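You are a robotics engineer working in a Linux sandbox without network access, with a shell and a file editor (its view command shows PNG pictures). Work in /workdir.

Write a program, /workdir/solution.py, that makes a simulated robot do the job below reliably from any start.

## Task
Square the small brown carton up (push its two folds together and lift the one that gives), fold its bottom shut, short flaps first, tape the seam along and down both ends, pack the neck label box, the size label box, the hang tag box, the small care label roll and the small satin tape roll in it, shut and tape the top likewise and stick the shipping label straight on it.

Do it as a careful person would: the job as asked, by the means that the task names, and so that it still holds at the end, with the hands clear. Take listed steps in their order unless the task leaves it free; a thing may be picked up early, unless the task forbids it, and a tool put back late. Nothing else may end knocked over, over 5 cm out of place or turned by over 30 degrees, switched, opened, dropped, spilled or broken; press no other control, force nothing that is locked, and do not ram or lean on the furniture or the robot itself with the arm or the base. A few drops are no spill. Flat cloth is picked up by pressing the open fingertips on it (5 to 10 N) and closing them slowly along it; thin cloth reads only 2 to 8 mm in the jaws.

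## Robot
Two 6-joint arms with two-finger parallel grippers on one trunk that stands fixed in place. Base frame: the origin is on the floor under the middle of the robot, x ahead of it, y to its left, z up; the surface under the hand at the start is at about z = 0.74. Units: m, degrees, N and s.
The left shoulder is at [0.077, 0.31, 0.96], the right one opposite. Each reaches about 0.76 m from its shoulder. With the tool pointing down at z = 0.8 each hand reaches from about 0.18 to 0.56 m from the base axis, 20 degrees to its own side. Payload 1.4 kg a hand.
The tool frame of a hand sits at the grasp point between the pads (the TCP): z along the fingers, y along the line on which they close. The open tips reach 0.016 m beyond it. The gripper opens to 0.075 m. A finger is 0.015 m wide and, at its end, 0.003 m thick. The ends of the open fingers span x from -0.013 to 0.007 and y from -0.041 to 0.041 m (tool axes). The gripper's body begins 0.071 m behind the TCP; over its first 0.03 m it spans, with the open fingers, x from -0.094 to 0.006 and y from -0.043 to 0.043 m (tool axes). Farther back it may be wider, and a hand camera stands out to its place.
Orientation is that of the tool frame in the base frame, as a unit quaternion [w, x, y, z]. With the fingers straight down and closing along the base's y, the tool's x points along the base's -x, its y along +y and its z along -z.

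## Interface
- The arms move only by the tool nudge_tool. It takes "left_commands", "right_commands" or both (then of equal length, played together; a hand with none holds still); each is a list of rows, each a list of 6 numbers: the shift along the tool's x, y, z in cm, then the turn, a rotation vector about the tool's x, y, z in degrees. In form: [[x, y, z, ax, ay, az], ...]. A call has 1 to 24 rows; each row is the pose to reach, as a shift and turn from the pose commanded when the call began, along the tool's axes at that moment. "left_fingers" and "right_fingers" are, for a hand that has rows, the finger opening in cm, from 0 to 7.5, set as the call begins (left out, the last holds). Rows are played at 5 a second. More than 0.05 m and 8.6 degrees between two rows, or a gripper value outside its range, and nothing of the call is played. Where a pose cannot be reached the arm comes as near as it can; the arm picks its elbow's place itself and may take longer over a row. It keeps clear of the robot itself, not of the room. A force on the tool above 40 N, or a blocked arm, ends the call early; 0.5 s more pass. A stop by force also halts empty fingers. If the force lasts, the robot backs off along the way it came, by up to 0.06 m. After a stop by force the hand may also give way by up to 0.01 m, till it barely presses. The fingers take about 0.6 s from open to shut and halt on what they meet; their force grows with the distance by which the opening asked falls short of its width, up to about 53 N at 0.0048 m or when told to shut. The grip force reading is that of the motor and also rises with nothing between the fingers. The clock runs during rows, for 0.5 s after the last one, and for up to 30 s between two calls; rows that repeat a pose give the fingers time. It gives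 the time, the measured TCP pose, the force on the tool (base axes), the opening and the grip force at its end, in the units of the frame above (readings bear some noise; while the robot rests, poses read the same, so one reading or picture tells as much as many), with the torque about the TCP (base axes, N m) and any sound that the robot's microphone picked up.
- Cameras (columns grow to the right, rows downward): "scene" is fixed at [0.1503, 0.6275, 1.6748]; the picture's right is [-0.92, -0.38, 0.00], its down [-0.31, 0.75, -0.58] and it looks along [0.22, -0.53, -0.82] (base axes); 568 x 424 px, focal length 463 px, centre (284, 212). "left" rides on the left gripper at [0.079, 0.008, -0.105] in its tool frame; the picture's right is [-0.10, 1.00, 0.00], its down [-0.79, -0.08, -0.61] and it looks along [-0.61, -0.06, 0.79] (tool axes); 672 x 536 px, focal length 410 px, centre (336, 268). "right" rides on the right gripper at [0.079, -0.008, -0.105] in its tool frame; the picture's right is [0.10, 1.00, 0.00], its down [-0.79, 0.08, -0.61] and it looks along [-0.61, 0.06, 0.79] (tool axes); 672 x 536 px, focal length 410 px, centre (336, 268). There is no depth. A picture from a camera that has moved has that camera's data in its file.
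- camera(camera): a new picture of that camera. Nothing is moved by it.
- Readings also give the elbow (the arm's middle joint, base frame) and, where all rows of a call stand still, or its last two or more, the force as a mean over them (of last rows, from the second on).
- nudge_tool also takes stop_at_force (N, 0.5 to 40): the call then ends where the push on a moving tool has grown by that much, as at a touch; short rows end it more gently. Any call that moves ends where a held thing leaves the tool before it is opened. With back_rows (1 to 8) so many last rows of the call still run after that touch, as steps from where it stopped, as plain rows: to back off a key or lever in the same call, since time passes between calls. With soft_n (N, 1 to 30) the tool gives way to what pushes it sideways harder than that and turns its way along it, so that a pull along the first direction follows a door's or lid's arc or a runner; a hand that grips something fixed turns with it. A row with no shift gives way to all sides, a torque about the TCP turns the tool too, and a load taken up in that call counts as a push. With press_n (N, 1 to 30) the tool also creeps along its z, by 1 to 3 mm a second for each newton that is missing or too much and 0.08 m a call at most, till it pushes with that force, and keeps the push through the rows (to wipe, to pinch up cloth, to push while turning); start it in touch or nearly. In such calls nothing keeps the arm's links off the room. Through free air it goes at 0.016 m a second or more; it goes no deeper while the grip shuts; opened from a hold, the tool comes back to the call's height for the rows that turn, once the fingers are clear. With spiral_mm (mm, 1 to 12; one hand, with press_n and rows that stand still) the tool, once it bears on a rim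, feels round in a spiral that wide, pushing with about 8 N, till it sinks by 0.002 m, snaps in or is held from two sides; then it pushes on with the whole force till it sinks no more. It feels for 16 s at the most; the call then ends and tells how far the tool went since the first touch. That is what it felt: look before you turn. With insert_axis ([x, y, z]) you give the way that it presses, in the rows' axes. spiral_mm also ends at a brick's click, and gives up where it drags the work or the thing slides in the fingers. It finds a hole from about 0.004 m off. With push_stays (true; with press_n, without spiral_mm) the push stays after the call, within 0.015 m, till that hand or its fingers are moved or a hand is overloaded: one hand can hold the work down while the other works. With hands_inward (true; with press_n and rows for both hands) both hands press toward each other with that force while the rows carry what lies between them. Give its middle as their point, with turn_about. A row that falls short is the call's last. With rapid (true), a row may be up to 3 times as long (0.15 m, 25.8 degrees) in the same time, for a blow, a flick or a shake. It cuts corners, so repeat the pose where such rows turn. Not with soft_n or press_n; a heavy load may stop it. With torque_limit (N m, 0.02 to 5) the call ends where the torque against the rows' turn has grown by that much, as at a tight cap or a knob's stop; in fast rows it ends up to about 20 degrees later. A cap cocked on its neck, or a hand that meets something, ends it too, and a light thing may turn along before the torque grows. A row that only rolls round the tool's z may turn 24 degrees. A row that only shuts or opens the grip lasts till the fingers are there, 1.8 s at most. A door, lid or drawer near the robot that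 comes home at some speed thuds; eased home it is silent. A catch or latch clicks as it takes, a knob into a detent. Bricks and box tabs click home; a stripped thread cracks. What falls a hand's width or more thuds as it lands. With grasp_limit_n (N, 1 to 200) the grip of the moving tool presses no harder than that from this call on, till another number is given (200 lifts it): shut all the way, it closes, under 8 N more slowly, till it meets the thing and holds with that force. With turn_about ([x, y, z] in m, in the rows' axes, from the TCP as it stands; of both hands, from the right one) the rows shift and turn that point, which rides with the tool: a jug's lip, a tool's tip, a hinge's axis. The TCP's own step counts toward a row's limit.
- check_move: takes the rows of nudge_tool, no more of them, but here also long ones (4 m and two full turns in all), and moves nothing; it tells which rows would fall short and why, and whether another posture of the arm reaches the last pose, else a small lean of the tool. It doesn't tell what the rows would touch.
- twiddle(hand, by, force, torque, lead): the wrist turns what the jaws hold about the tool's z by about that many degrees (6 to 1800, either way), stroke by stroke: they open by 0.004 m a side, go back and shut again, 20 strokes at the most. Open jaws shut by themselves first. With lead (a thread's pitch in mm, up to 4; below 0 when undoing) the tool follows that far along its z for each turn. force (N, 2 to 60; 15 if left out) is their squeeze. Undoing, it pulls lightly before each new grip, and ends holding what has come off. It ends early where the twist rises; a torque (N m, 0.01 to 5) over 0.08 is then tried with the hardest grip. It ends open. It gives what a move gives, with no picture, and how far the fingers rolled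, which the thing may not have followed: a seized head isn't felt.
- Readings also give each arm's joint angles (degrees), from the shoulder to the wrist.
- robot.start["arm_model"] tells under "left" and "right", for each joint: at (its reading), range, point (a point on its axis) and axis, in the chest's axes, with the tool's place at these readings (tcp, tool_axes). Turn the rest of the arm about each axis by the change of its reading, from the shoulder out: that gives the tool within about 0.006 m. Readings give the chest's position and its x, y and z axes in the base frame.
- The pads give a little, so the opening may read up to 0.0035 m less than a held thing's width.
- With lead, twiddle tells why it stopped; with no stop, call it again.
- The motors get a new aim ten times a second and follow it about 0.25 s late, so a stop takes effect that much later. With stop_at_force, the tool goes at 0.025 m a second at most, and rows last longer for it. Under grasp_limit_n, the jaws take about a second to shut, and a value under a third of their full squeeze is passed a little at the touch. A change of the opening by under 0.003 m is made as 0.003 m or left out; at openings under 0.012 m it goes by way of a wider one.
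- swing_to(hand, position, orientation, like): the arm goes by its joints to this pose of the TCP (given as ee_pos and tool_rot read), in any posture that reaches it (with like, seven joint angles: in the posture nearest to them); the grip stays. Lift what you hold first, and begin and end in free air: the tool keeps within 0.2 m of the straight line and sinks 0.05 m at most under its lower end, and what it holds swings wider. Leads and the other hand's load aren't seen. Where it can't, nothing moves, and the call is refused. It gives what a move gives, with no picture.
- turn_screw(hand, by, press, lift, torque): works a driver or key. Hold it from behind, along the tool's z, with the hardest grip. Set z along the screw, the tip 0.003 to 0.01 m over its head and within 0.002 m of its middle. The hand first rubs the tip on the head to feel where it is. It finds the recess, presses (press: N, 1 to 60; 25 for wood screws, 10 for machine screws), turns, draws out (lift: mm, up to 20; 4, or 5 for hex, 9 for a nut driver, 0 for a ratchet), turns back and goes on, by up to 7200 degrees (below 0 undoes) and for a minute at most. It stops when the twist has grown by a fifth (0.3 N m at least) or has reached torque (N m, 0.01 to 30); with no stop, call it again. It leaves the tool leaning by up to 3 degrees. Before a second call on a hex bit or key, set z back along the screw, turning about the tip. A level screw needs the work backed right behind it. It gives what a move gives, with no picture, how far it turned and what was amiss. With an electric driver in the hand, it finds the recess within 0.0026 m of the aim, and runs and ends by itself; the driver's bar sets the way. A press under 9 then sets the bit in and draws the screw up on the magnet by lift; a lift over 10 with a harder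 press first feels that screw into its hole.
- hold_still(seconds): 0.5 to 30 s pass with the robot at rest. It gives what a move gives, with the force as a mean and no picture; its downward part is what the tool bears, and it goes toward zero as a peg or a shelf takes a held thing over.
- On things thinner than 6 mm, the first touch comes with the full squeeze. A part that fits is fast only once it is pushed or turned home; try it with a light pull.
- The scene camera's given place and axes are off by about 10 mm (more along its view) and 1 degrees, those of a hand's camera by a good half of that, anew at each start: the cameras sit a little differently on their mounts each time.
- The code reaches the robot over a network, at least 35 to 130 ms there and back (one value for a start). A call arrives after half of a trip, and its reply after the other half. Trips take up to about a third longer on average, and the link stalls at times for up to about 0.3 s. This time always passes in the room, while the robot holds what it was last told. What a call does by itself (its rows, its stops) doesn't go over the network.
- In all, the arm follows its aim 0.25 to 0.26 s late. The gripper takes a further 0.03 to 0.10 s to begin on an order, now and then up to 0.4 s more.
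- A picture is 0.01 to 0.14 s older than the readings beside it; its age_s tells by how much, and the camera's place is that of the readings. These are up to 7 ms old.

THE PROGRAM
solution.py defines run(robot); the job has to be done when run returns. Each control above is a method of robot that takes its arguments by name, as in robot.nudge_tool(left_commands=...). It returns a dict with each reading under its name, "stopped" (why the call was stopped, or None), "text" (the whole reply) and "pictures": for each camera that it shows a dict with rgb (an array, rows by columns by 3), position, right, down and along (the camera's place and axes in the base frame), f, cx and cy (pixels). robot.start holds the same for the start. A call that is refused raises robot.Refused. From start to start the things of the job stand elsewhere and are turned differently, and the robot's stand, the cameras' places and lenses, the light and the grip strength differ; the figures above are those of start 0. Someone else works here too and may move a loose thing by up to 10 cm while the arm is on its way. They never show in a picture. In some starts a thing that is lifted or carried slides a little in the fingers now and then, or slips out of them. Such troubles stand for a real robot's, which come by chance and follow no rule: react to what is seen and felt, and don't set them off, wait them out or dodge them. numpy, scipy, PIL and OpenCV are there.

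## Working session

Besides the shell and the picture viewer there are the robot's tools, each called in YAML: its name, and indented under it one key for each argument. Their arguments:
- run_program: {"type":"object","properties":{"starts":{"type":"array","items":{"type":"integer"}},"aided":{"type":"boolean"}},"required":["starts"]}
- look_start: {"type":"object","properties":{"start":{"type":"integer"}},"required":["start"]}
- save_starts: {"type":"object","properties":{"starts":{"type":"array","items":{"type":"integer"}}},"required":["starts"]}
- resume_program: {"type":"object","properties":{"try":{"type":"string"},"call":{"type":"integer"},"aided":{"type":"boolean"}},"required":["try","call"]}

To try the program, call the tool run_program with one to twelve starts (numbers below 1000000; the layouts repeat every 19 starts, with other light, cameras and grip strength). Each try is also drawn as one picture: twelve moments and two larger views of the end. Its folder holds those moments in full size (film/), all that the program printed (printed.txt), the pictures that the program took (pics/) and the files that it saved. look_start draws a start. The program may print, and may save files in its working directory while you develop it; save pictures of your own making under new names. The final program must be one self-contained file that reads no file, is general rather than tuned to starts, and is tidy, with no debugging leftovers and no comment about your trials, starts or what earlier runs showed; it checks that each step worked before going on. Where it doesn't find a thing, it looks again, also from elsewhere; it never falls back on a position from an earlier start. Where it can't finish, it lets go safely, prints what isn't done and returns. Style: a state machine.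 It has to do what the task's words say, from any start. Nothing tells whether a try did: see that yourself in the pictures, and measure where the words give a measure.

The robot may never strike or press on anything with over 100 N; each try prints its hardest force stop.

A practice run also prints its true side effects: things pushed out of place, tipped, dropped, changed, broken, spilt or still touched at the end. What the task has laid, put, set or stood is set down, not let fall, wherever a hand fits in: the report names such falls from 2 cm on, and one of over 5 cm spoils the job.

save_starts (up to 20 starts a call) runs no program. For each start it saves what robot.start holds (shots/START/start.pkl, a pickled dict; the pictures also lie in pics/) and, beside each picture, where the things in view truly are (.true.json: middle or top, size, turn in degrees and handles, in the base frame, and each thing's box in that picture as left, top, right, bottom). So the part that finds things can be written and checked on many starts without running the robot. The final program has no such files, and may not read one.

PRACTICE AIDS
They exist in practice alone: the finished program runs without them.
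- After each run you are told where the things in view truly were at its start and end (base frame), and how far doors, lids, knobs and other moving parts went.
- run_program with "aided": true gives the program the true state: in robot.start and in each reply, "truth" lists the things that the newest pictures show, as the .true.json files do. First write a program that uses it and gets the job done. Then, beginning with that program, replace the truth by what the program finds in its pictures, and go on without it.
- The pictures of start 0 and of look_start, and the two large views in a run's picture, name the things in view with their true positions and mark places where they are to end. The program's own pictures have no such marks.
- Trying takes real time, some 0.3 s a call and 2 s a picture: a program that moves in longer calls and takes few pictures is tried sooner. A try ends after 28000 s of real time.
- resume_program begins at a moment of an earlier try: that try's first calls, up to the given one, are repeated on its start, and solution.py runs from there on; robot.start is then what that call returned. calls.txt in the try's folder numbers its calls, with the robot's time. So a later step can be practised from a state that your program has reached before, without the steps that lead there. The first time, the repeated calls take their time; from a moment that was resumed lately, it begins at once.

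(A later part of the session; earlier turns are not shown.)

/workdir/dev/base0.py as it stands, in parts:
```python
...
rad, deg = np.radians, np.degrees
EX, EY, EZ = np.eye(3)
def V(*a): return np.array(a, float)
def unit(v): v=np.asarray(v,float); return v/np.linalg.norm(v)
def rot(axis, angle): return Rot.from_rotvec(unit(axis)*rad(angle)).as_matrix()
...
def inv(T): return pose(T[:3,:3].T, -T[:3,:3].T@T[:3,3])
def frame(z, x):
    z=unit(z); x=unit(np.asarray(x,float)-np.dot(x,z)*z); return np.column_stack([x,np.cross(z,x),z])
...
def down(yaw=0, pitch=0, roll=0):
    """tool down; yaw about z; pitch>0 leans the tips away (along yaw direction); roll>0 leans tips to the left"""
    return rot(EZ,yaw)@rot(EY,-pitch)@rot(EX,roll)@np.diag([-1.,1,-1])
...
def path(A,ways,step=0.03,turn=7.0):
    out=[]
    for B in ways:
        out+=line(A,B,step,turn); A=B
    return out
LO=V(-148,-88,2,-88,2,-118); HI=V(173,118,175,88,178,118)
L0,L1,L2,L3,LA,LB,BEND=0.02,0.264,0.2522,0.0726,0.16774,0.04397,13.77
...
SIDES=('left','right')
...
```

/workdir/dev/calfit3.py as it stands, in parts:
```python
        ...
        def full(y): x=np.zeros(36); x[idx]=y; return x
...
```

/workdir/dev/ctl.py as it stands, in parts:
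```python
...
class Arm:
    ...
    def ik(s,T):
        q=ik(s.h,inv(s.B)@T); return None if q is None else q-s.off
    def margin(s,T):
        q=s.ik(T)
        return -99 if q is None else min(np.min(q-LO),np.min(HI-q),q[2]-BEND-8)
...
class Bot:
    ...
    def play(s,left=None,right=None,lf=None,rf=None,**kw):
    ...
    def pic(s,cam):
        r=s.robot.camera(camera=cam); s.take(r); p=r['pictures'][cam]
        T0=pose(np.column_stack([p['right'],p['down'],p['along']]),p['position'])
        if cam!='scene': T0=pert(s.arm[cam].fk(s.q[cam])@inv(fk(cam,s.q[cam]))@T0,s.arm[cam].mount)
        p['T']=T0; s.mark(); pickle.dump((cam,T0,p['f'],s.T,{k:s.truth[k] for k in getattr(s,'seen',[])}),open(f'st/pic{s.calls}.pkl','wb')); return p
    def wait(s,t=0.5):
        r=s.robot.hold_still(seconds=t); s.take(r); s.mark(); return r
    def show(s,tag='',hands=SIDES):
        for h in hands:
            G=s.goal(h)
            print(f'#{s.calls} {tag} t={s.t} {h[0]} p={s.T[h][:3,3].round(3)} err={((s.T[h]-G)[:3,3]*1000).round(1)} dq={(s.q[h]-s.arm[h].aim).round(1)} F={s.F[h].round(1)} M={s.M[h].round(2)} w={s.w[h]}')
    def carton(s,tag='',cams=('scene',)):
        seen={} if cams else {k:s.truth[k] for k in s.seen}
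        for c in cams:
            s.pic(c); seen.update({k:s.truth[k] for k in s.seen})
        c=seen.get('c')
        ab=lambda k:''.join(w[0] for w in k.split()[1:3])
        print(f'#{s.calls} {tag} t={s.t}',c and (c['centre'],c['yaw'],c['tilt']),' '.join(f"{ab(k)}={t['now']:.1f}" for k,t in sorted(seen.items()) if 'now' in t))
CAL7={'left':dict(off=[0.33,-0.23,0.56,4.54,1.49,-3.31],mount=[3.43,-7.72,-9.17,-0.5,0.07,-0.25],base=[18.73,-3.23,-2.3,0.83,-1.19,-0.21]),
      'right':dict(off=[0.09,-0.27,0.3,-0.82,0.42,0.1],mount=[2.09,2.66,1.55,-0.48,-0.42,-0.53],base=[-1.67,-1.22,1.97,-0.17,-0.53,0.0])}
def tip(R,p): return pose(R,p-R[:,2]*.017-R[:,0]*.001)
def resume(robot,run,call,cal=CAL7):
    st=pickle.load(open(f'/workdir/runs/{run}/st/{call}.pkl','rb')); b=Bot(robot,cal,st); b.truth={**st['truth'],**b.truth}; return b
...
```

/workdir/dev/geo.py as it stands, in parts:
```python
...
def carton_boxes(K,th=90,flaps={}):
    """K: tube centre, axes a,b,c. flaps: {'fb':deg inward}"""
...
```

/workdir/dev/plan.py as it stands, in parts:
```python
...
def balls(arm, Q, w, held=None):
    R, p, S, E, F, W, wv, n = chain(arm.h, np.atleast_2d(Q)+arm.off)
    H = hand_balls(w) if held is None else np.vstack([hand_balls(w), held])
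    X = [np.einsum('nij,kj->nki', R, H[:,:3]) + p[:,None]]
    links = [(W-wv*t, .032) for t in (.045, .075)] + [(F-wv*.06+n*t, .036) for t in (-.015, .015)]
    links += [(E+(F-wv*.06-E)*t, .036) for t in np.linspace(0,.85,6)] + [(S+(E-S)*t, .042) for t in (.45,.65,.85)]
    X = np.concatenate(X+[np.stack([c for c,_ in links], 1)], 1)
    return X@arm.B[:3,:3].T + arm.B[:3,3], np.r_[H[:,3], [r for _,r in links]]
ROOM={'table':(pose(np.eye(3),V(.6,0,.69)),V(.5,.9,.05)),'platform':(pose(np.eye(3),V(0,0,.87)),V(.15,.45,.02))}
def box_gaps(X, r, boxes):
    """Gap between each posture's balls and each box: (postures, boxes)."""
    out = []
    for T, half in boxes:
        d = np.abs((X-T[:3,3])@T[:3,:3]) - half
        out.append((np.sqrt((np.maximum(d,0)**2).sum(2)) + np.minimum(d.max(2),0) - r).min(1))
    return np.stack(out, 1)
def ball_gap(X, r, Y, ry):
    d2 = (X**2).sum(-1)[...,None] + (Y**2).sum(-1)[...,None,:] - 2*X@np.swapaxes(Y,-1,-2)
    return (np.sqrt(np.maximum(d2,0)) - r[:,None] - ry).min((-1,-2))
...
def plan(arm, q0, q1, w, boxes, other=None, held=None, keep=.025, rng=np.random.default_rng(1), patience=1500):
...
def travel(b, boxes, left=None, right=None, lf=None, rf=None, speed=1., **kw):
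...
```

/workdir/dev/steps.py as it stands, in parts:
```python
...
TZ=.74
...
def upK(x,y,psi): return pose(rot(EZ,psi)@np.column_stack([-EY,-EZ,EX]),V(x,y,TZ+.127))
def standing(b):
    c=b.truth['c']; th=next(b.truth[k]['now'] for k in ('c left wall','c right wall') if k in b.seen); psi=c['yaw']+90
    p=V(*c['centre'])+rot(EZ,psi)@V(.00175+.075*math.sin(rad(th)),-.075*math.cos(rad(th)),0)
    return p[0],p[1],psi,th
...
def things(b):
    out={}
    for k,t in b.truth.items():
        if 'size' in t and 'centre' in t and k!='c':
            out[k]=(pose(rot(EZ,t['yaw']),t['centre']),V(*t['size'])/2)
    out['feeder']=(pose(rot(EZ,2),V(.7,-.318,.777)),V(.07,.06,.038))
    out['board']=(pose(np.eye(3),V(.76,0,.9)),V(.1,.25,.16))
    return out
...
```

resume_program:
  try: "019_start7"
  call: 58
  aided: true

```text
start 7: the program ran to its end; ended at 149 s after 24 calls; force stops 0; side effects: none; picture: runs/021_start7/film.png
truly, at the start (base frame, m): small brown carton middle [0.335, -0.004, 0.742], turned -87.0 degrees; neck label box middle [0.322, 0.181, 0.757], turned -19.0 degrees; small brown carton inside top [0.29, -0.006, 0.818], turned -87.0 degrees; size label box middle [0.365, 0.431, 0.755], turned -167.0 degrees; hang tag box middle [0.584, 0.002, 0.758], turned -90.0 degrees; small care label roll middle [0.416, 0.265, 0.756], turned -94.0 degrees; small satin tape roll middle [0.654, 0.303, 0.756], turned -13.0 degrees; shipping label middle [0.667, -0.318, 0.815], turned -88.0 degrees; small brown carton front bottom flap middle [0.246, -0.008, 0.742], turned to 0.0 degrees (shut 90.0, open 0.0); small brown carton left bottom flap middle [0.248, 0.027, 0.748], turned to 0.0 degrees (shut 90.0, open 0.0); small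 brown carton left wall middle [0.333, 0.032, 0.748], turned to 2.0 degrees (shut 90.0, open 0.0); small brown carton back bottom flap middle [0.254, -0.158, 0.751], turned to 0.0 degrees (shut 90.0, open 0.0); small brown carton back wall middle [0.343, -0.153, 0.751], turned to 178.0 degrees (shut 90.0, open 0.0); small brown carton left top flap middle [0.418, 0.036, 0.748], turned to 0.0 degrees (shut 90.0, open 0.0); small brown carton front top flap middle [0.423, 0.001, 0.742], turned to 0.0 degrees (shut 90.0, open 0.0); small brown carton back top flap middle [0.431, -0.148, 0.751], turned to 0.0 degrees (shut 90.0, open 0.0)
truly, at the end (base frame, m): small brown carton middle [0.331, 0.018, 0.866], turned -88.0 degrees; neck label box middle [0.27, 0.418, 0.757], turned -10.0 degrees; size label box middle [0.365, 0.431, 0.755], turned -167.0 degrees; hang tag box middle [0.54, 0.329, 0.758], turned -28.0 degrees; small care label roll middle [0.457, 0.421, 0.756], turned -94.0 degrees; small satin tape roll middle [0.654, 0.303, 0.756], turned -13.0 degrees; shipping label middle [0.667, -0.318, 0.815], turned -88.0 degrees; small brown carton left bottom flap middle [0.404, 0.128, 0.951], turned to 1.1 degrees (shut 90.0, open 0.0); small brown carton right bottom flap middle [0.411, -0.095, 0.951], turned to -0.7 degrees (shut 90.0, open 0.0); small brown carton front bottom flap middle [0.33, 0.018, 0.955], turned to -1.4 degrees (shut 90.0, open 0.0); small brown carton left wall middle [0.404, 0.129, 0.866], turned to 87.2 degrees (shut 90.0, open 0.0); small brown carton right wall middle [0.411, -0.094, 0.866], turned to 87.2 degrees (shut 90.0, open 0.0); small brown carton back bottom flap middle [0.489, 0.016, 0.955], turned to -6.4 degrees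 (shut 90.0, open 0.0); small brown carton back wall middle [0.485, 0.016, 0.866], turned to 92.8 degrees (shut 90.0, open 0.0); small brown carton left top flap middle [0.404, 0.13, 0.782], turned to -1.2 degrees (shut 90.0, open 0.0); small brown carton right top flap middle [0.411, -0.094, 0.782], turned to 0.0 degrees (shut 90.0, open 0.0)
truly, parts that move: small brown carton front bottom flap turns from 90 (shut) to 0 (open) degrees: 0 at the start, -1.7 to 0.1 on the way, -1.4 at the end; small brown carton left bottom flap turns from 90 (shut) to 0 (open) degrees: 0 at the start, -0.9 to 10.8 on the way, 1.1 at the end; small brown carton left wall turns from 90 (shut) to 0 (open) degrees: 2 at the start, 2 to 135 on the way, 87.2 at the end; small brown carton back bottom flap turns from 90 (shut) to 0 (open) degrees: 0 at the start, -6.4 to 0 on the way, -6.4 at the end; small brown carton back wall turns from 90 (shut) to 0 (open) degrees: 178 at the start, 45 to 178 on the way, 92.8 at the end; small brown carton left top flap turns from 90 (shut) to 0 (open) degrees: 0 at the start, -1.2 to 0 on the way, -1.2 at the end; small brown carton front top flap turns from 90 (shut) to 0 (open) degrees: 0 at the start, 0 to 0 on the way, 0 at the end; small brown carton back top flap turns from 90 (shut) to 0 (open) degrees: 0 at the start, 0 to 0 on the way, 0 at the end
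6.5 ([0.322, 0.067, 0.866], -90.0, 90) bb=-5.3 bw=135.8 fb=0.1 lb=-0.7 lw=44.2 rb=0.7 rt=1.3 rw=44.2
#63 135 t=110.8 l p=[0.447 0.114 0.977] err=[ 0.9 -1.   1. ] dq=[ 0.1  0.2 -0.4 -0.1 -0.  -1.3] F=[-7.1  7.3 -4.4] M=[ 0.03 -0.37 -0.26] w=0.0027
#63 135 t=110.8 r p=[ 0.34  -0.081  0.972] err=[ 2.8 -1.3 -4.1] dq=[-0.3  0.6  0.3 -0.6  0.4  0.4] F=[6.2 3.5 1.8] M=[-0.15  0.18 -0.2 ] w=0.0027
#63 135 t=110.8 ([0.33, 0.002, 0.866], -119.0, 90) bb=-5.3 bw=47.1 fb=0.1 lb=0.3 lw=132.9 rb=0.6 rt=1.1 rw=132.9
#64 back t=113.2 ([0.333, 0.052, 0.866], -91.0, 90) bb=-5.4 bw=113.0 fb=0.1 lb=-0.8 lw=67.0 rb=1.0 rt=0.8 rw=67.0
#65 loose t=115.2 ([0.334, 0.052, 0.866], -91.0, 90) bb=-5.4 bw=113.8 fb=0.1 lb=-0.9 lw=66.2 rb=0.9 rt=0.8 rw=66.2
#66 later t=118.8 ([0.334, 0.052, 0.866], -91.0, 90) bb=-5.4 bw=113.8 fb=0.1 lb=-0.9 lw=66.2 rb=0.9 rt=0.8 rw=66.2
#69 155 t=125.0 l p=[0.459 0.103 0.976] err=[-16.   13.   -0.1] dq=[ 0.5 -0.8  0.4  3.9  1.3 -5. ] F=[-11.2   8.6  -0.1] M=[ 0.17 -0.75 -0.91] w=0.003
#69 155 t=125.0 r p=[ 0.324 -0.068  0.975] err=[ 16.7 -13.6  -2. ] dq=[-2.   0.4  0.6 -1.3  3.4  1. ] F=[ 9.2 -0.2  2.6] M=[-0.1   0.63 -0.47] w=0.0027
#69 155 t=125.0 ([0.325, 0.009, 0.867], -126.0, 90) bb=-5.4 bw=45.0 fb=0.0 lb=6.4 lw=135.0 rb=2.3 rt=0.8 rw=135.0
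#70 back t=127.9 ([0.329, 0.033, 0.868], -87.0, 89) bb=-5.4 bw=102.5 fb=0.0 lb=-0.3 lw=77.5 rb=-0.5 rt=0.1 rw=77.5
#71 loose t=129.2 ([0.336, 0.032, 0.866], -87.0, 90) bb=-5.4 bw=103.0 fb=0.0 lb=-0.6 lw=77.0 rb=-0.5 rt=0.1 rw=77.0
#72 later t=132.8 ([0.336, 0.032, 0.866], -87.0, 90) bb=-5.4 bw=103.0 fb=0.0 lb=-0.6 lw=77.0 rb=-0.5 rt=0.1 rw=77.0
#75 168 t=139.7 l p=[0.458 0.095 0.975] err=[-29.6  24.   -1.2] dq=[ 0.7 -1.3  1.2  7.3  1.9 -6.8] F=[-15.5  11.1  -0.1] M=[ 0.1  -0.66 -1.2 ] w=0.0033
#75 168 t=139.7 r p=[ 0.317 -0.064  0.972] err=[ 22.5 -28.3  -4.7] dq=[-2.8  0.5  1.2 -0.1  6.7  1.7] F=[  5.1 -10.2  -0.8] M=[-0.03  0.72 -0.61] w=0.0027
#75 168 t=139.7 ([0.322, 0.01, 0.868], -129.0, 89) bb=-6.3 bw=45.0 fb=-1.7 lb=10.8 lw=135.0 rb=4.7 rt=0.1 rw=135.0
#76 back t=142.9 ([0.329, 0.019, 0.87], -87.0, 89) bb=-6.4 bw=92.5 fb=-1.5 lb=1.1 lw=87.5 rb=-1.2 rt=0.0 rw=87.5
#77 loose t=144.3 ([0.331, 0.018, 0.866], -88.0, 90) bb=-6.4 bw=92.8 fb=-1.4 lb=1.1 lw=87.2 rb=-0.7 rt=0.0 rw=87.2
#78 later t=147.9 ([0.331, 0.018, 0.866], -88.0, 90) bb=-6.4 bw=92.8 fb=-1.4 lb=1.1 lw=87.2 rb=-0.7 rt=0.0 rw=87.2
#82 end t=148.8 ([0.331, 0.018, 0.866], -88.0, 90) bb=-6.4 bw=92.8 fb=-1.4 lb=1.1 lt=-1.2 lw=87.2 rb=-0.7 rt=0.0 rw=87.2
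```

```bash
cd /workdir
cat >> dev/steps.py <<'E'
def short_tip(h,s,phi,lean=18,d=.055,c=-.04,off=.004):
    sg=1 if h=='left' else -1; f=rad(phi); Rz=rot(EZ,s[2])
    p=V(s[0],s[1],TZ+.127+.0465)+Rz@V(c,sg*(.11175-d*math.sin(f)+off*math.cos(f)),d*math.cos(f)+off*math.sin(f))
    return tip(down(s[2],0,-sg*lean),p)
def shorts(b,s,a0,a1,step=7,**k):
    A=np.linspace(a0,a1,2+int(abs(a1-a0)/step))[1:]
    b.play(**{h:[short_tip(h,s,a,**k) for a in A] for h in SIDES})
def flaps(b,tag=''):
    print(f'#{b.calls} {tag} t={b.t}',b.truth['c']['centre'],b.truth['c']['yaw'],b.truth['c']['tilt'],' '.join(f"{k.split()[1][0]+k.split()[2][0]}={b.truth[k]['now']:.1f}" for k in sorted(b.seen) if 'now' in b.truth[k]))
E
cat > solution.py <<'E'
import sys; sys.path.insert(0,'/workdir/dev')
from steps import *
def run(robot):
    b=resume(robot,'021_start7',82); b.pic('scene')
    s=standing(b); print(np.round(s,3)); bx=carton_boxes(upK(*s[:3]),s[3])
    travel(b,{**things(b),**bx},**{h:short_tip(h,s,-15) for h in SIDES},lf=0,rf=0); flaps(b,'beside')
    a=-15
    for top,hold in ((60,0),(90,0),(90,6),(110,0),(128,0),(128,4)):
        shorts(b,s,a,top); flaps(b,top)
        if hold: b.wait(hold)
        if top>100: b.show(top)
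        a=max(top-85,5); shorts(b,s,top,a,step=15); flaps(b,'back')
    b.wait(3); flaps(b,'later'); b.pic('left'); b.pic('right')
E
python3 dev/dry.py 021_start7 82 -q 2>&1 | tail -3; cd dev; python3 - <<'E'
from steps import *
A={h:Arm(h,CAL7[h]) for h in SIDES}; s=(.408,.017,2,87)
for phi in (-15,0,45,90,110,128):
    bx=carton_boxes(upK(*s[:3]),s[3],{'lb':phi+10,'rb':phi+10})
    for h in SIDES:
        T=short_tip(h,s,phi); g=box_gaps(*balls(A[h],A[h].ik(T),0),bx.values())[0]; print(phi,h,round(A[h].margin(T)),[(k,round(v*1000)) for k,v in zip(bx,g) if v<.015])
E
```

```text
dry ok, t= 45.6
-15 left 22 [('lb', 4)]
-15 right 14 [('rb', 8)]
0 left 21 [('lb', 6)]
0 right 13 [('rb', 10)]
45 left 25 [('lb', 9)]
45 right 17 [('rb', 12)]
90 left 34 [('lb', 10)]
90 right 25 [('rb', 10)]
110 left 38 [('lb', 10)]
110 right 29 [('rb', 8)]
128 left 41 [('fb', 13), ('lw', 13), ('lb', 9)]
128 right 32 [('fb', 14), ('rw', 11), ('rb', 6)]
```

resume_program:
  try: "021_start7"
  call: 82
  aided: true

```text
start 7: the program ran to its end; ended at 197 s after 19 calls; force stops 0; side effects: none; picture: runs/022_start7/film.png
truly, at the start (base frame, m): small brown carton middle [0.335, -0.004, 0.742], turned -87.0 degrees; neck label box middle [0.322, 0.181, 0.757], turned -19.0 degrees; small brown carton inside top [0.29, -0.006, 0.818], turned -87.0 degrees; size label box middle [0.365, 0.431, 0.755], turned -167.0 degrees; hang tag box middle [0.584, 0.002, 0.758], turned -90.0 degrees; small care label roll middle [0.416, 0.265, 0.756], turned -94.0 degrees; small satin tape roll middle [0.654, 0.303, 0.756], turned -13.0 degrees; shipping label middle [0.667, -0.318, 0.815], turned -88.0 degrees; small brown carton front bottom flap middle [0.246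, -0.008, 0.742], turned to 0.0 degrees (shut 90.0, open 0.0); small brown carton left bottom flap middle [0.248, 0.027, 0.748], turned to 0.0 degrees (shut 90.0, open 0.0); small brown carton left wall middle [0.333, 0.032, 0.748], turned to 2.0 degrees (shut 90.0, open 0.0); small brown carton back bottom flap middle [0.254, -0.158, 0.751], turned to 0.0 degrees (shut 90.0, open 0.0); small brown carton back wall middle [0.343, -0.153, 0.751], turned to 178.0 degrees (shut 90.0, open 0.0); small brown carton left top flap middle [0.418, 0.036, 0.748], turned to 0.0 degrees (shut 90.0, open 0.0); small brown carton front top flap middle [0.423, 0.001, 0.742], turned to 0.0 degrees (shut 90.0, open 0.0); small brown carton back top flap middle [0.431, -0.148, 0.751], turned to 0.0 degrees (shut 90.0, open 0.0)
truly, at the end (base frame, m): small brown carton middle [0.336, 0.02, 0.866], turned -87.0 degrees; neck label box middle [0.27, 0.418, 0.757], turned -10.0 degrees; small brown carton inside top [0.413, 0.024, 0.911], turned -87.0 degrees; size label box middle [0.365, 0.431, 0.755], turned -167.0 degrees; hang tag box middle [0.54, 0.329, 0.758], turned -28.0 degrees; small care label roll middle [0.457, 0.421, 0.756], turned -94.0 degrees; small satin tape roll middle [0.654, 0.303, 0.756], turned -13.0 degrees; shipping label middle [0.667, -0.318, 0.815], turned -88.0 degrees; small brown carton left bottom flap middle [0.408, 0.097, 0.927], turned to 69.0 degrees (shut 90.0, open 0.0); small brown carton right bottom flap middle [0.418, -0.055, 0.926], turned to 70.1 degrees (shut 90.0, open 0.0); small brown carton front bottom flap middle [0.335, 0.02, 0.955], turned to -1.4 degrees (shut 90.0, open 0.0); small brown carton left wall middle [0.407, 0.132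, 0.866], turned to 87.4 degrees (shut 90.0, open 0.0); small brown carton right wall middle [0.419, -0.091, 0.866], turned to 87.4 degrees (shut 90.0, open 0.0); small brown carton back bottom flap middle [0.494, 0.022, 0.955], turned to -6.6 degrees (shut 90.0, open 0.0); small brown carton back wall middle [0.49, 0.021, 0.866], turned to 92.6 degrees (shut 90.0, open 0.0); small brown carton left top flap middle [0.407, 0.133, 0.782], turned to -1.2 degrees (shut 90.0, open 0.0)
truly, parts that move: small brown carton front bottom flap turns from 90 (shut) to 0 (open) degrees: 0 at the start, -2.3 to 0.1 on the way, -1.4 at the end; small brown carton left bottom flap turns from 90 (shut) to 0 (open) degrees: 0 at the start, -0.9 to 117.9 on the way, 69 at the end; small brown carton left wall turns from 90 (shut) to 0 (open) degrees: 2 at the start, 2 to 135 on the way, 87.4 at the end; small brown carton back bottom flap turns from 90 (shut) to 0 (open) degrees: 0 at the start, -6.6 to 0 on the way, -6.6 at the end; small brown carton back wall turns from 90 (shut) to 0 (open) degrees: 178 at the start, 45 to 178 on the way, 92.6 at the end; small brown carton left top flap turns from 90 (shut) to 0 (open) degrees: 0 at the start, -1.2 to 0 on the way, -1.2 at the end; small brown carton front top flap turns from 90 (shut) to 0 (open) degrees: 0 at the start, 0 to 0.5 on the way, 0.2 at the end; small brown carton back top flap turns from 90 (shut) to 0 (open) degrees: 0 at the start, 0 to 0 on the way, 0 at the end
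[0.331, 0.018, 0.866] -88.0 90 bb=-6.4 bw=92.8 fb=-1.4 lb=1.1 lt=-1.2 lw=87.2 rb=-0.7 rt=0.0 rw=87.2
#85 60 t=154.8 [0.331, 0.018, 0.866] -88.0 90 bb=-6.4 bw=92.8 fb=-1.4 lb=43.7 lt=-1.2 lw=87.2 rb=34.5 rt=0.0 rw=87.2
#86 back t=156.2 [0.332, 0.019, 0.866] -87.0 90 bb=-6.4 bw=93.5 fb=-1.4 lb=19.1 lt=-1.2 lw=86.5 rb=15.0 rt=0.0 rw=86.5
#87 90 t=159.4 [0.332, 0.021, 0.866] -88.0 90 bb=-6.6 bw=93.1 fb=-2.3 lb=74.9 lt=-1.2 lw=86.9 rb=81.4 rt=0.0 rw=86.9
#88 back t=161.2 [0.332, 0.021, 0.866] -87.0 90 bb=-6.6 bw=93.1 fb=-1.4 lb=36.2 lt=-1.2 lw=86.9 rb=39.7 rt=0.0 rw=86.9
#89 90 t=164.4 [0.333, 0.019, 0.866] -87.0 90 bb=-6.6 bw=92.9 fb=-1.7 lb=78.2 lt=-1.2 lw=87.1 rb=83.4 rt=0.0 rw=87.1
#91 back t=172.8 [0.333, 0.019, 0.866] -87.0 90 bb=-6.6 bw=93.0 fb=-1.5 lb=46.1 lt=-1.2 lw=87.0 rb=48.7 rt=0.0 rw=87.0
#92 110 t=176.7 [0.333, 0.019, 0.866] -87.0 90 bb=-6.6 bw=92.6 fb=-1.5 lb=103.5 lt=-1.2 lw=87.4 rb=106.1 rt=0.0 rw=87.4
#92 110 t=176.7 l p=[0.366 0.082 0.92 ] err=[-0.3  2.7  5.8] dq=[-0.3 -0.9 -0.1  0.8  0.3  0. ] F=[ 0.3 -0.8  6. ] M=[0.14 0.06 0.09] w=0.0
#92 110 t=176.7 r p=[ 0.371 -0.05   0.92 ] err=[ 0.1 -1.7  5. ] dq=[-0.2 -0.2 -0.8  1.2 -0.  -0.1] F=[-0.7 -0.4  6.2] M=[-0.07  0.11 -0.05] w=0.0
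#93 back t=178.5 [0.334, 0.019, 0.866] -87.0 90 bb=-6.6 bw=92.6 fb=-1.5 lb=52.1 lt=-1.2 lw=87.4 rb=54.4 rt=0.0 rw=87.4
#94 128 t=182.1 [0.333, 0.019, 0.866] -87.0 90 bw=92.6 fb=-1.5 ft=0.5 lb=116.8 lt=-1.2 lw=87.4 rb=117.4 rt=0.0 rw=87.4
#94 128 t=182.1 l p=[0.366 0.082 0.907] err=[-0.7 -4.4  7.7] dq=[ 0.2 -1.  -0.2  0.1 -1.   0.5] F=[-0.6 -1.6  5.7] M=[0.13 0.09 0.1 ] w=0.0
#94 128 t=182.1 r p=[ 0.37  -0.049  0.907] err=[-0.8  6.4  8.5] dq=[ 0.2 -0.7 -0.5  0.1 -1.7  0.4] F=[-0.5  2.5  5.6] M=[-0.13  0.1  -0.06] w=0.0
#95 back t=183.9 [0.335, 0.019, 0.866] -87.0 90 bb=-6.6 bw=92.5 fb=-1.5 lb=59.5 lt=-1.2 lw=87.5 rb=60.4 rt=0.0 rw=87.5
#96 128 t=187.2 [0.335, 0.019, 0.866] -87.0 90 bw=92.5 fb=-1.5 ft=0.2 lb=117.3 lt=-1.2 lw=87.4 rb=118.8 rt=0.0 rw=87.4
#97 128 t=191.8 l p=[0.366 0.08  0.904] err=[ 0.1 -7.1  4.8] dq=[ 0.2 -0.4 -0.1 -0.7 -1.9  0.2] F=[-0.4 -1.8  5.2] M=[0.1  0.11 0.07] w=0.0
#97 128 t=191.8 r p=[ 0.37  -0.048  0.905] err=[-0.9  7.6  6.1] dq=[ 0.3 -0.5 -0.2 -0.5 -1.9  0.3] F=[-0.2  2.1  5.8] M=[-0.06  0.1  -0.09] w=0.0
#98 back t=193.6 [0.336, 0.02, 0.866] -87.0 90 bb=-6.6 bw=92.6 fb=-1.4 lb=69.0 lt=-1.2 lw=87.4 rb=70.1 rt=0.0 rw=87.4
#99 later t=197.2 [0.336, 0.02, 0.866] -87.0 90 bb=-6.6 bw=92.6 fb=-1.4 lb=69.0 lt=-1.2 lw=87.4 rb=70.1 rt=0.0 rw=87.4
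```

```bash
cd /workdir
cat > solution.py <<'E'
import sys; sys.path.insert(0,'/workdir/dev')
from steps import *
def run(robot):
    b=resume(robot,'022_start7',99); b.pic('scene')
    s=standing(b); a=43
    for top,hold,d in ((128,20,.055),(145,1,.066),(145,15,.066)):
        shorts(b,s,a,top,d=d); b.wait(hold); flaps(b,top); b.show(top)
        a=55; shorts(b,s,top,a,step=15,d=d); flaps(b,'back')
    b.wait(20); flaps(b,'later'); b.pic('left'); b.pic('right')
E
python3 dev/dry.py 022_start7 99 -q 2>&1 | tail -3
```

```text
dry ok, t= 71.2
```

resume_program:
  try: "022_start7"
  call: 99
  aided: true

```text
start 7: the program ran to its end; ended at 271 s after 13 calls; force stops 0; side effects: none; picture: runs/023_start7/film.png
truly, at the start (base frame, m): small brown carton middle [0.335, -0.004, 0.742], turned -87.0 degrees; neck label box middle [0.322, 0.181, 0.757], turned -19.0 degrees; small brown carton inside top [0.29, -0.006, 0.818], turned -87.0 degrees; size label box middle [0.365, 0.431, 0.755], turned -167.0 degrees; hang tag box middle [0.584, 0.002, 0.758], turned -90.0 degrees; small care label roll middle [0.416, 0.265, 0.756], turned -94.0 degrees; small satin tape roll middle [0.654, 0.303, 0.756], turned -13.0 degrees; shipping label middle [0.667, -0.318, 0.815], turned -88.0 degrees; small brown carton front bottom flap middle [0.246, -0.008, 0.742], turned to 0.0 degrees (shut 90.0, open 0.0); small brown carton left bottom flap middle [0.248, 0.027, 0.748], turned to 0.0 degrees (shut 90.0, open 0.0); small brown carton left wall middle [0.333, 0.032, 0.748], turned to 2.0 degrees (shut 90.0, open 0.0); small brown carton back bottom flap middle [0.254, -0.158, 0.751], turned to 0.0 degrees (shut 90.0, open 0.0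); small brown carton back wall middle [0.343, -0.153, 0.751], turned to 178.0 degrees (shut 90.0, open 0.0); small brown carton left top flap middle [0.418, 0.036, 0.748], turned to 0.0 degrees (shut 90.0, open 0.0); small brown carton front top flap middle [0.423, 0.001, 0.742], turned to 0.0 degrees (shut 90.0, open 0.0); small brown carton back top flap middle [0.431, -0.148, 0.751], turned to 0.0 degrees (shut 90.0, open 0.0)
truly, at the end (base frame, m): small brown carton middle [0.341, 0.02, 0.866], turned -86.0 degrees; neck label box middle [0.27, 0.418, 0.757], turned -10.0 degrees; small brown carton inside top [0.418, 0.024, 0.911], turned -86.0 degrees; size label box middle [0.365, 0.431, 0.755], turned -167.0 degrees; hang tag box middle [0.54, 0.329, 0.758], turned -28.0 degrees; small care label roll middle [0.457, 0.421, 0.756], turned -94.0 degrees; small satin tape roll middle [0.654, 0.303, 0.756], turned -13.0 degrees; shipping label middle [0.667, -0.318, 0.815], turned -88.0 degrees; small brown carton left bottom flap middle [0.412, 0.095, 0.918], turned to 83.4 degrees (shut 90.0, open 0.0); small brown carton right bottom flap middle [0.424, -0.052, 0.916], turned to 85.6 degrees (shut 90.0, open 0.0); small brown carton front bottom flap middle [0.34, 0.019, 0.955], turned to -1.4 degrees (shut 90.0, open 0.0); small brown carton right wall middle [0.425, -0.09, 0.866], turned to 87.4 degrees (shut 90.0, open 0.0); small brown carton left wall middle [0.411, 0.133, 0.866], turned to 87.4 degrees (shut 90.0, open 0.0); small brown carton back bottom flap middle [0.499, 0.023, 0.955], turned to -6.6 degrees (shut 90.0, open 0.0); small brown carton back wall middle [0.495, 0.023, 0.866], turned to 92.6 degrees (shut 90.0, open 0.0); small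 brown carton right top flap middle [0.425, -0.09, 0.782], turned to 0.0 degrees (shut 90.0, open 0.0)
truly, parts that move: small brown carton front bottom flap turns from 90 (shut) to 0 (open) degrees: 0 at the start, -2.3 to 0 on the way, -1.4 at the end; small brown carton left bottom flap turns from 90 (shut) to 0 (open) degrees: 0 at the start, 0 to 137.8 on the way, 83.4 at the end; small brown carton left wall turns from 90 (shut) to 0 (open) degrees: 2 at the start, 2 to 87.5 on the way, 87.4 at the end; small brown carton back bottom flap turns from 90 (shut) to 0 (open) degrees: 0 at the start, -6.6 to 0 on the way, -6.6 at the end; small brown carton back wall turns from 90 (shut) to 0 (open) degrees: 178 at the start, 92.5 to 178 on the way, 92.6 at the end; small brown carton left top flap turns from 90 (shut) to 0 (open) degrees: 0 at the start, -1.2 to 0 on the way, -1.1 at the end; small brown carton front top flap turns from 90 (shut) to 0 (open) degrees: 0 at the start, 0 to 0.5 on the way, 0.1 at the end; small brown carton back top flap turns from 90 (shut) to 0 (open) degrees: 0 at the start, 0 to 0 on the way, 0 at the end
#102 128 t=221.1 [0.336, 0.02, 0.866] -87.0 90 bw=92.6 fb=-1.4 ft=0.0 lb=122.1 lt=-1.1 lw=87.4 rb=121.5 rw=87.4
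#102 128 t=221.1 l p=[0.37  0.085 0.902] err=[-0.2 -4.7  3.2] dq=[-0.  -0.5  0.4 -0.9 -1.6  0.2] F=[-0.2 -1.6  5. ] M=[0.13 0.06 0.09] w=0.0
#102 128 t=221.1 r p=[ 0.376 -0.046  0.903] err=[-1.2  6.2  3.6] dq=[ 0.2 -0.4  0.2 -0.7 -1.7  0.6] F=[-0.   1.8  4.7] M=[-0.1   0.06 -0.03] w=0.0
#103 back t=222.7 [0.338, 0.02, 0.866] -87.0 90 bb=-6.6 bw=92.6 fb=-1.4 lb=73.3 lt=-1.1 lw=87.4 rb=73.0 rw=87.4
#105 145 t=227.4 [0.338, 0.02, 0.866] -87.0 90 bw=92.6 fb=-1.4 ft=0.1 lb=135.6 lt=-1.1 lw=87.4 rb=140.7 rw=87.4
#105 145 t=227.4 l p=[0.37  0.086 0.884] err=[-0.1 -8.1  6.3] dq=[ 0.4 -0.4 -0.4 -0.3 -1.8  0.3] F=[ 3.2 -3.2  3.4] M=[0.08 0.08 0.05] w=0.0
#105 145 t=227.4 r p=[ 0.375 -0.051  0.879] err=[-2.7  6.3  1.1] dq=[ 0.2 -0.2  0.5 -0.9 -1.9  0.3] F=[7.5 5.6 1.4] M=[-0.09  0.09 -0.12] w=0.0
#106 back t=229.5 [0.341, 0.019, 0.866] -86.0 90 bb=-6.6 bw=92.6 fb=-1.4 lb=78.7 lt=-1.1 lw=87.4 rb=80.5 rw=87.4
#108 145 t=248.2 [0.341, 0.019, 0.866] -86.0 90 bw=92.6 fb=-1.4 ft=0.1 lb=137.8 lt=-1.1 lw=87.4 rb=141.2 rw=87.4
#108 145 t=248.2 l p=[0.37  0.088 0.882] err=[ 0.1 -6.6  4.3] dq=[ 0.1 -0.3 -0.  -0.7 -2.   0.2] F=[ 2.6 -2.8  3.2] M=[0.12 0.09 0.06] w=0.0
#108 145 t=248.2 r p=[ 0.376 -0.052  0.878] err=[-2.   5.5  0.5] dq=[ 0.  -0.2  0.7 -1.2 -2.1  0.1] F=[6.8 5.4 1.1] M=[-0.1   0.1  -0.06] w=0.0
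#109 back t=250.3 [0.341, 0.02, 0.866] -86.0 90 bb=-6.6 bw=92.6 fb=-1.4 lb=83.4 lt=-1.1 lw=87.4 rb=85.6 rw=87.4
#110 later t=270.9 [0.341, 0.02, 0.866] -86.0 90 bb=-6.6 bw=92.6 fb=-1.4 lb=83.4 lt=-1.1 lw=87.4 rb=85.6 rw=87.4
```

```bash
cd /workdir
cat >> dev/plan.py <<'E'
def solve(arm, R, p):
    """Joint angles and the room to the nearest joint limit for many tool poses at once."""
    s = 1 if arm.h == 'left' else -1; I = inv(arm.B)
    R = I[:3,:3]@R; p = p@I[:3,:3].T + I[:3,3]; x, z = R[...,0], R[...,2]
    W = p - LA*z - LB*x - V(0.06, s*0.3, 0.96)
    x, z = np.broadcast_to(x, W.shape), np.broadcast_to(z, W.shape)
    yaw = np.arctan2(W[...,1], W[...,0]); c, sn = np.cos(yaw), np.sin(yaw)
    b = np.arcsin(np.clip(z[...,1]*c - z[...,0]*sn, -1, 1)); a = np.arctan2(z[...,0]*c + z[...,1]*sn, z[...,2]) % (2*math.pi)
    fr = np.hypot(W[...,0], W[...,1]) - L0 - L3*np.sin(a); fz = W[...,2] - L3*np.cos(a)
    e = np.arccos(np.clip((fr*fr + fz*fz - L1*L1 - L2*L2)/(2*L1*L2), -1, 1))
    q2 = np.arctan2(fr, fz) - np.arctan2(L2*np.sin(e), L1 + L2*np.cos(e))
    w = np.stack([c*np.cos(a), sn*np.cos(a), -np.sin(a)], -1)
    q6 = -s*np.arctan2((x*np.cross(z, w)).sum(-1), (x*w).sum(-1))
    q = deg(np.stack([-s*yaw, q2, e + rad(BEND), a - q2 - e - rad(BEND), math.pi/2 + s*b, q6], -1)) - arm.off
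    return q, np.minimum(np.minimum(q-LO, HI-q).min(-1), deg(e)-12)
def turns(axis, angles): return Rot.from_rotvec(np.outer(rad(np.atleast_1d(angles)), unit(axis))).as_matrix()
def leans(z0, most, step=12, spin=20):
    """Tool orientations whose z lies within an angle of z0."""
    F = frame(z0, V(-1,.01,.02)); out = []
    for t in np.arange(0, most+.1, step):
        for u in np.arange(0, 360, 360/max(1, round(360*math.sin(rad(t))/step))):
            out.append(F@rot(V(math.cos(rad(u)), math.sin(rad(u)), 0), t)@turns(EZ, np.arange(0, 360, spin)))
    return np.concatenate(out)
def rate(arm, Rs, tips, boxes, w=0, least=6):
    """For tool orientations held along the tip points: joint angles, joint room, gap to the boxes."""
    p = np.array(tips)[None] - (Rs@V(.001,0,.017))[:,None]
    q, m = solve(arm, Rs[:,None], p); m = m.min(1); ok = m > least; q, m = q[ok], m[ok]; g = np.full(len(q), .05)
    for k in range(len(tips)):
        X, r = balls(arm, q[:,k], w); far = np.r_[[False]*2, [True]*10, [False]*2, [True]*(len(r)-14)]
        g = np.minimum(g, box_gaps(X[:,far], r[far], list(ROOM.values())+list(boxes[k].values())).min(1))
    return Rs[ok], q, m, g
def pair(b, Rs, tips, boxes, w=0, cost=None, top=60):
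    C = {}
    for h in SIDES:
        R, q, m, g = rate(b.arm[h], Rs, tips[h], boxes, w); sc = np.minimum(m, 25)/25 + np.minimum(g, .012)/.006 - (cost(h, R) if cost else 0)
        i = np.argsort(-sc)[:top]; C[h] = R[i], q[i], sc[i], m[i], g[i]
    G = np.full((len(C['left'][0]), len(C['right'][0])), .04)
    for k in range(len(boxes)):
        X, r = balls(b.arm['left'], C['left'][1][:,k], w); Y, ry = balls(b.arm['right'], C['right'][1][:,k], w)
        G = np.minimum(G, [ball_gap(x, r, Y, ry) for x in X])
    i, j = np.unravel_index(np.argmax(C['left'][2][:,None] + C['right'][2] + G/.015), G.shape)
    print('pair', [(C[h][0][k][:,2].round(2), C[h][0][k][:,0].round(2), round(C[h][3][k]), round(C[h][4][k]*1000)) for h,k in zip(SIDES,(i,j))], round(G[i,j]*1000))
    return {'left':C['left'][0][i], 'right':C['right'][0][j]}
E
cat >> dev/steps.py <<'E'
from plan import solve, turns, leans, rate, pair
def long_tip(s,side,phi,a=0.,d=.055,off=.004):
    f=rad(phi)
    return V(s[0],s[1],TZ+.127+.0505)+rot(EZ,s[2])@V(side*(.07675-d*math.sin(f)+off*math.cos(f)),-a,d*math.cos(f)+off*math.sin(f))
def longs(b,s,top=95,sf=85):
    side={'left':1,'right':-1}; aa={'left':-.02,'right':.02}
    A=[-18,0,30,60,90]
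    R=pair(b,leans(-EZ,60),{h:[long_tip(s,side[h],a,aa[h]) for a in A] for h in SIDES},[carton_boxes(upK(*s[:3]),s[3],{'lb':sf,'rb':sf,'fb':max(a,0)+5,'bb':max(a,0)+5}) for a in A],cost=lambda h,R:1+R[:,2,2])
    P=lambda a:{h:tip(R[h],long_tip(s,side[h],a,aa[h])) for h in SIDES}
    travel(b,{**things(b),**carton_boxes(upK(*s[:3]),s[3],{'lb':sf,'rb':sf})},**P(-18),lf=0,rf=0); flaps(b,'beside')
    def sweep(a0,a1,step=7):
        W=[P(a) for a in np.linspace(a0,a1,2+int(abs(a1-a0)/step))[1:]]; b.play(**{h:[w[h] for w in W] for h in SIDES})
    return sweep
E
cat > solution.py <<'E'
import sys; sys.path.insert(0,'/workdir/dev')
from steps import *
def run(robot):
    b=resume(robot,'022_start7',99); b.pic('scene')
    s=standing(b); sweep=longs(b,s,sf=70); a=-18
    for t in (15,30,50,75,100):
        sweep(a,t); a=t; flaps(b,t)
    b.show('shut'); b.wait(5); flaps(b,'held'); sweep(a,30,15); flaps(b,'back'); b.pic('left')
E
time python3 dev/dry.py 022_start7 99 2>&1 | grep -v "^  >" | head -3
```

```text
dry ok, t= 19.8
pair [(array([ 0.2 , -0.72, -0.67]), array([-0.88,  0.16, -0.44]), 46, -4), (array([ 0.41, -0.  , -0.91]), array([ 0.69, -0.65,  0.31]), 25, 10)] 40
#102 beside t=6.4 [0.336, 0.02, 0.866] -87.0 90 bb=-6.6 bt=0.0 bw=92.6 fb=-1.4 ft=0.2 lb=69.0 lt=-1.2 lw=87.4 rb=70.1 rt=0.0 rw=87.4
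real	0m1.539s
user	0m1.356s
sys	0m0.296s
```

resume_program:
  try: "022_start7"
  call: 99
  aided: true

```text
start 7: the program ran to its end; ended at 219 s after 11 calls; force stops 0; side effects: ship carton back bottom is still touched; ship carton front bottom is still touched; picture: runs/024_start7/film.png
truly, at the start (base frame, m): small brown carton middle [0.335, -0.004, 0.742], turned -87.0 degrees; neck label box middle [0.322, 0.181, 0.757], turned -19.0 degrees; small brown carton inside top [0.29, -0.006, 0.818], turned -87.0 degrees; size label box middle [0.365, 0.431, 0.755], turned -167.0 degrees; hang tag box middle [0.584, 0.002, 0.758], turned -90.0 degrees; small care label roll middle [0.416, 0.265, 0.756], turned -94.0 degrees; small satin tape roll middle [0.654, 0.303, 0.756], turned -13.0 degrees; shipping label middle [0.667, -0.318, 0.815], turned -88.0 degrees; small brown carton front bottom flap middle [0.246, -0.008, 0.742], turned to 0.0 degrees (shut 90.0, open 0.0); small brown carton left bottom flap middle [0.248, 0.027, 0.748], turned to 0.0 degrees (shut 90.0, open 0.0); small brown carton left wall middle [0.333, 0.032, 0.748], turned to 2.0 degrees (shut 90.0, open 0.0); small brown carton back bottom flap middle [0.254, -0.158, 0.751], turned to 0.0 degrees (shut 90.0, open 0.0); small brown carton back wall middle [0.343, -0.153, 0.751], turned to 178.0 degrees (shut 90.0, open 0.0); small brown carton left top flap middle [0.418, 0.036, 0.748], turned to 0.0 degrees (shut 90.0, open 0.0); small brown carton front top flap middle [0.423, 0.001, 0.742], turned to 0.0 degrees (shut 90.0, open 0.0); small brown carton back top flap middle [0.431, -0.148, 0.751], turned to 0.0 degrees (shut 90.0, open 0.0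)
truly, at the end (base frame, m): small brown carton middle [0.352, -0.02, 0.867], turned -64.0 degrees; neck label box middle [0.27, 0.418, 0.757], turned -10.0 degrees; small brown carton inside top [0.421, 0.014, 0.912], turned -64.0 degrees; size label box middle [0.365, 0.431, 0.755], turned -167.0 degrees; hang tag box middle [0.54, 0.329, 0.758], turned -28.0 degrees; small care label roll middle [0.457, 0.421, 0.756], turned -94.0 degrees; small satin tape roll middle [0.654, 0.303, 0.756], turned -13.0 degrees; small brown carton front bottom flap middle [0.354, -0.02, 0.956], turned to 2.3 degrees (shut 90.0, open 0.0); small brown carton back bottom flap middle [0.487, 0.044, 0.956], turned to 6.6 degrees (shut 90.0, open 0.0); small brown carton left bottom flap middle [0.388, 0.081, 0.929], turned to 69.0 degrees (shut 90.0, open 0.0); small brown carton back wall middle [0.49, 0.047, 0.867], turned to 90.6 degrees (shut 90.0, open 0.0); small brown carton right bottom flap middle [0.455, -0.055, 0.926], turned to 70.7 degrees (shut 90.0, open 0.0); small brown carton left wall middle [0.372, 0.114, 0.868], turned to 89.4 degrees (shut 90.0, open 0.0); small brown carton right wall middle [0.471, -0.087, 0.866], turned to 89.4 degrees (shut 90.0, open 0.0); small brown carton front top flap middle [0.351, -0.019, 0.779], turned to -1.1 degrees (shut 90.0, open 0.0); small brown carton back top flap middle [0.49, 0.047, 0.779], turned to 0.9 degrees (shut 90.0, open 0.0)
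truly, parts that move: small brown carton front bottom flap turns from 90 (shut) to 0 (open) degrees: 0 at the start, -1.4 to 7.3 on the way, 2.3 at the end; small brown carton left bottom flap turns from 90 (shut) to 0 (open) degrees: 0 at the start, 0 to 69.5 on the way, 69 at the end; small brown carton left wall turns from 90 (shut) to 0 (open) degrees: 2 at the start, 2 to 89.8 on the way, 89.4 at the end; small brown carton back bottom flap turns from 90 (shut) to 0 (open) degrees: 0 at the start, -6.6 to 8 on the way, 6.6 at the end; small brown carton back wall turns from 90 (shut) to 0 (open) degrees: 178 at the start, 90.2 to 178 on the way, 90.6 at the end; small brown carton left top flap turns from 90 (shut) to 0 (open) degrees: 0 at the start, -1.2 to 0 on the way, -1.2 at the end; small brown carton front top flap turns from 90 (shut) to 0 (open) degrees: 0 at the start, -7.2 to 0.1 on the way, -1.1 at the end; small brown carton back top flap turns from 90 (shut) to 0 (open) degrees: 0 at the start, 0 to 1.3 on the way, 0.9 at the end
pair [(array([ 0.2 , -0.72, -0.67]), array([-0.88,  0.16, -0.44]), 46, -4), (array([ 0.41, -0.  , -0.91]), array([ 0.69, -0.65,  0.31]), 25, 10)] 40
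#102 beside t=204.6 [0.335, 0.02, 0.866] -87.0 90 bb=-6.4 bw=92.9 fb=-1.4 ft=0.1 lb=69.0 lw=87.1 rb=70.0 rw=87.1
#103 15 t=206.2 [0.336, 0.011, 0.866] -81.0 90 bb=3.7 bt=1.1 bw=91.5 fb=3.6 lb=69.1 lw=88.5 rb=70.0 rw=88.5
#104 30 t=207.4 [0.341, 0.005, 0.866] -79.0 90 bb=7.7 bw=90.2 fb=7.3 ft=-0.1 lb=69.2 lw=89.8 rb=70.2 rw=89.8
#105 50 t=208.6 [0.347, -0.003, 0.866] -74.0 90 bb=7.7 bw=90.2 fb=7.3 ft=-0.3 lb=69.2 lw=89.8 rb=70.2 rw=89.8
#106 75 t=210.0 [0.351, -0.007, 0.866] -72.0 90 bb=7.8 bw=90.2 fb=5.2 ft=-0.6 lb=69.2 lw=89.8 rb=70.3 rw=89.8
#107 100 t=211.4 [0.358, -0.005, 0.866] -72.0 90 bb=7.9 bw=90.2 fb=1.6 ft=-6.3 lb=69.3 lw=89.8 rb=70.4 rw=89.8
#107 shut t=211.4 l p=[0.495 0.064 0.978] err=[64.5 10.6 54.2] dq=[ -2.8  -3.   -3.  -10.8   4.2  -0.1] F=[ 7.1  8.5 13.6] M=[-0.05  0.43 -0.42] w=0.0
#107 shut t=211.4 r p=[ 0.355 -0.02   0.931] err=[-29.4 -20.1   4.2] dq=[ 1.2 -1.4 -0.7 10.2 -1.5  2. ] F=[-8.6  1.8 14.8] M=[-0.13  0.18 -0.09] w=0.0
#108 held t=217.0 [0.36, -0.005, 0.866] -72.0 90 bb=8.0 bw=90.2 fb=1.6 ft=-7.2 lb=69.5 lw=89.8 rb=70.8 rw=89.8
#109 back t=218.6 [0.352, -0.019, 0.867] -64.0 90 bb=6.6 bw=90.6 fb=2.2 ft=-1.1 lb=69.0 lw=89.4 rb=70.7 rw=89.4
```

```bash
cd /workdir
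sed -i "s/aa={'left':-.02,'right':.02}/aa={'left':-.002,'right':.002}/" dev/steps.py
cat > solution.py <<'E'
import sys; sys.path.insert(0,'/workdir/dev')
from steps import *
def run(robot):
    b=resume(robot,'023_start7',110); b.pic('scene')
    s=standing(b); sweep=longs(b,s,sf=84); a=-18
    for t in (15,30,50,75,100):
        sweep(a,t); a=t; flaps(b,t)
    b.show('shut'); b.wait(5); flaps(b,'held'); sweep(a,30,15); flaps(b,'back'); b.pic('left')
E
time python3 dev/dry.py 023_start7 110 2>&1 | grep -v "^  >" | head -2
```

```text
dry ok, t= 18.0
pair [(array([-0.01, -0.87, -0.5 ]), array([-0.94,  0.18, -0.3 ]), 27, 3), (array([ 0.58,  0.1 , -0.81]), array([ 0.16, -0.99, -0.  ]), 39, 12)] 35
real	0m1.564s
user	0m1.453s
sys	0m0.224s
```

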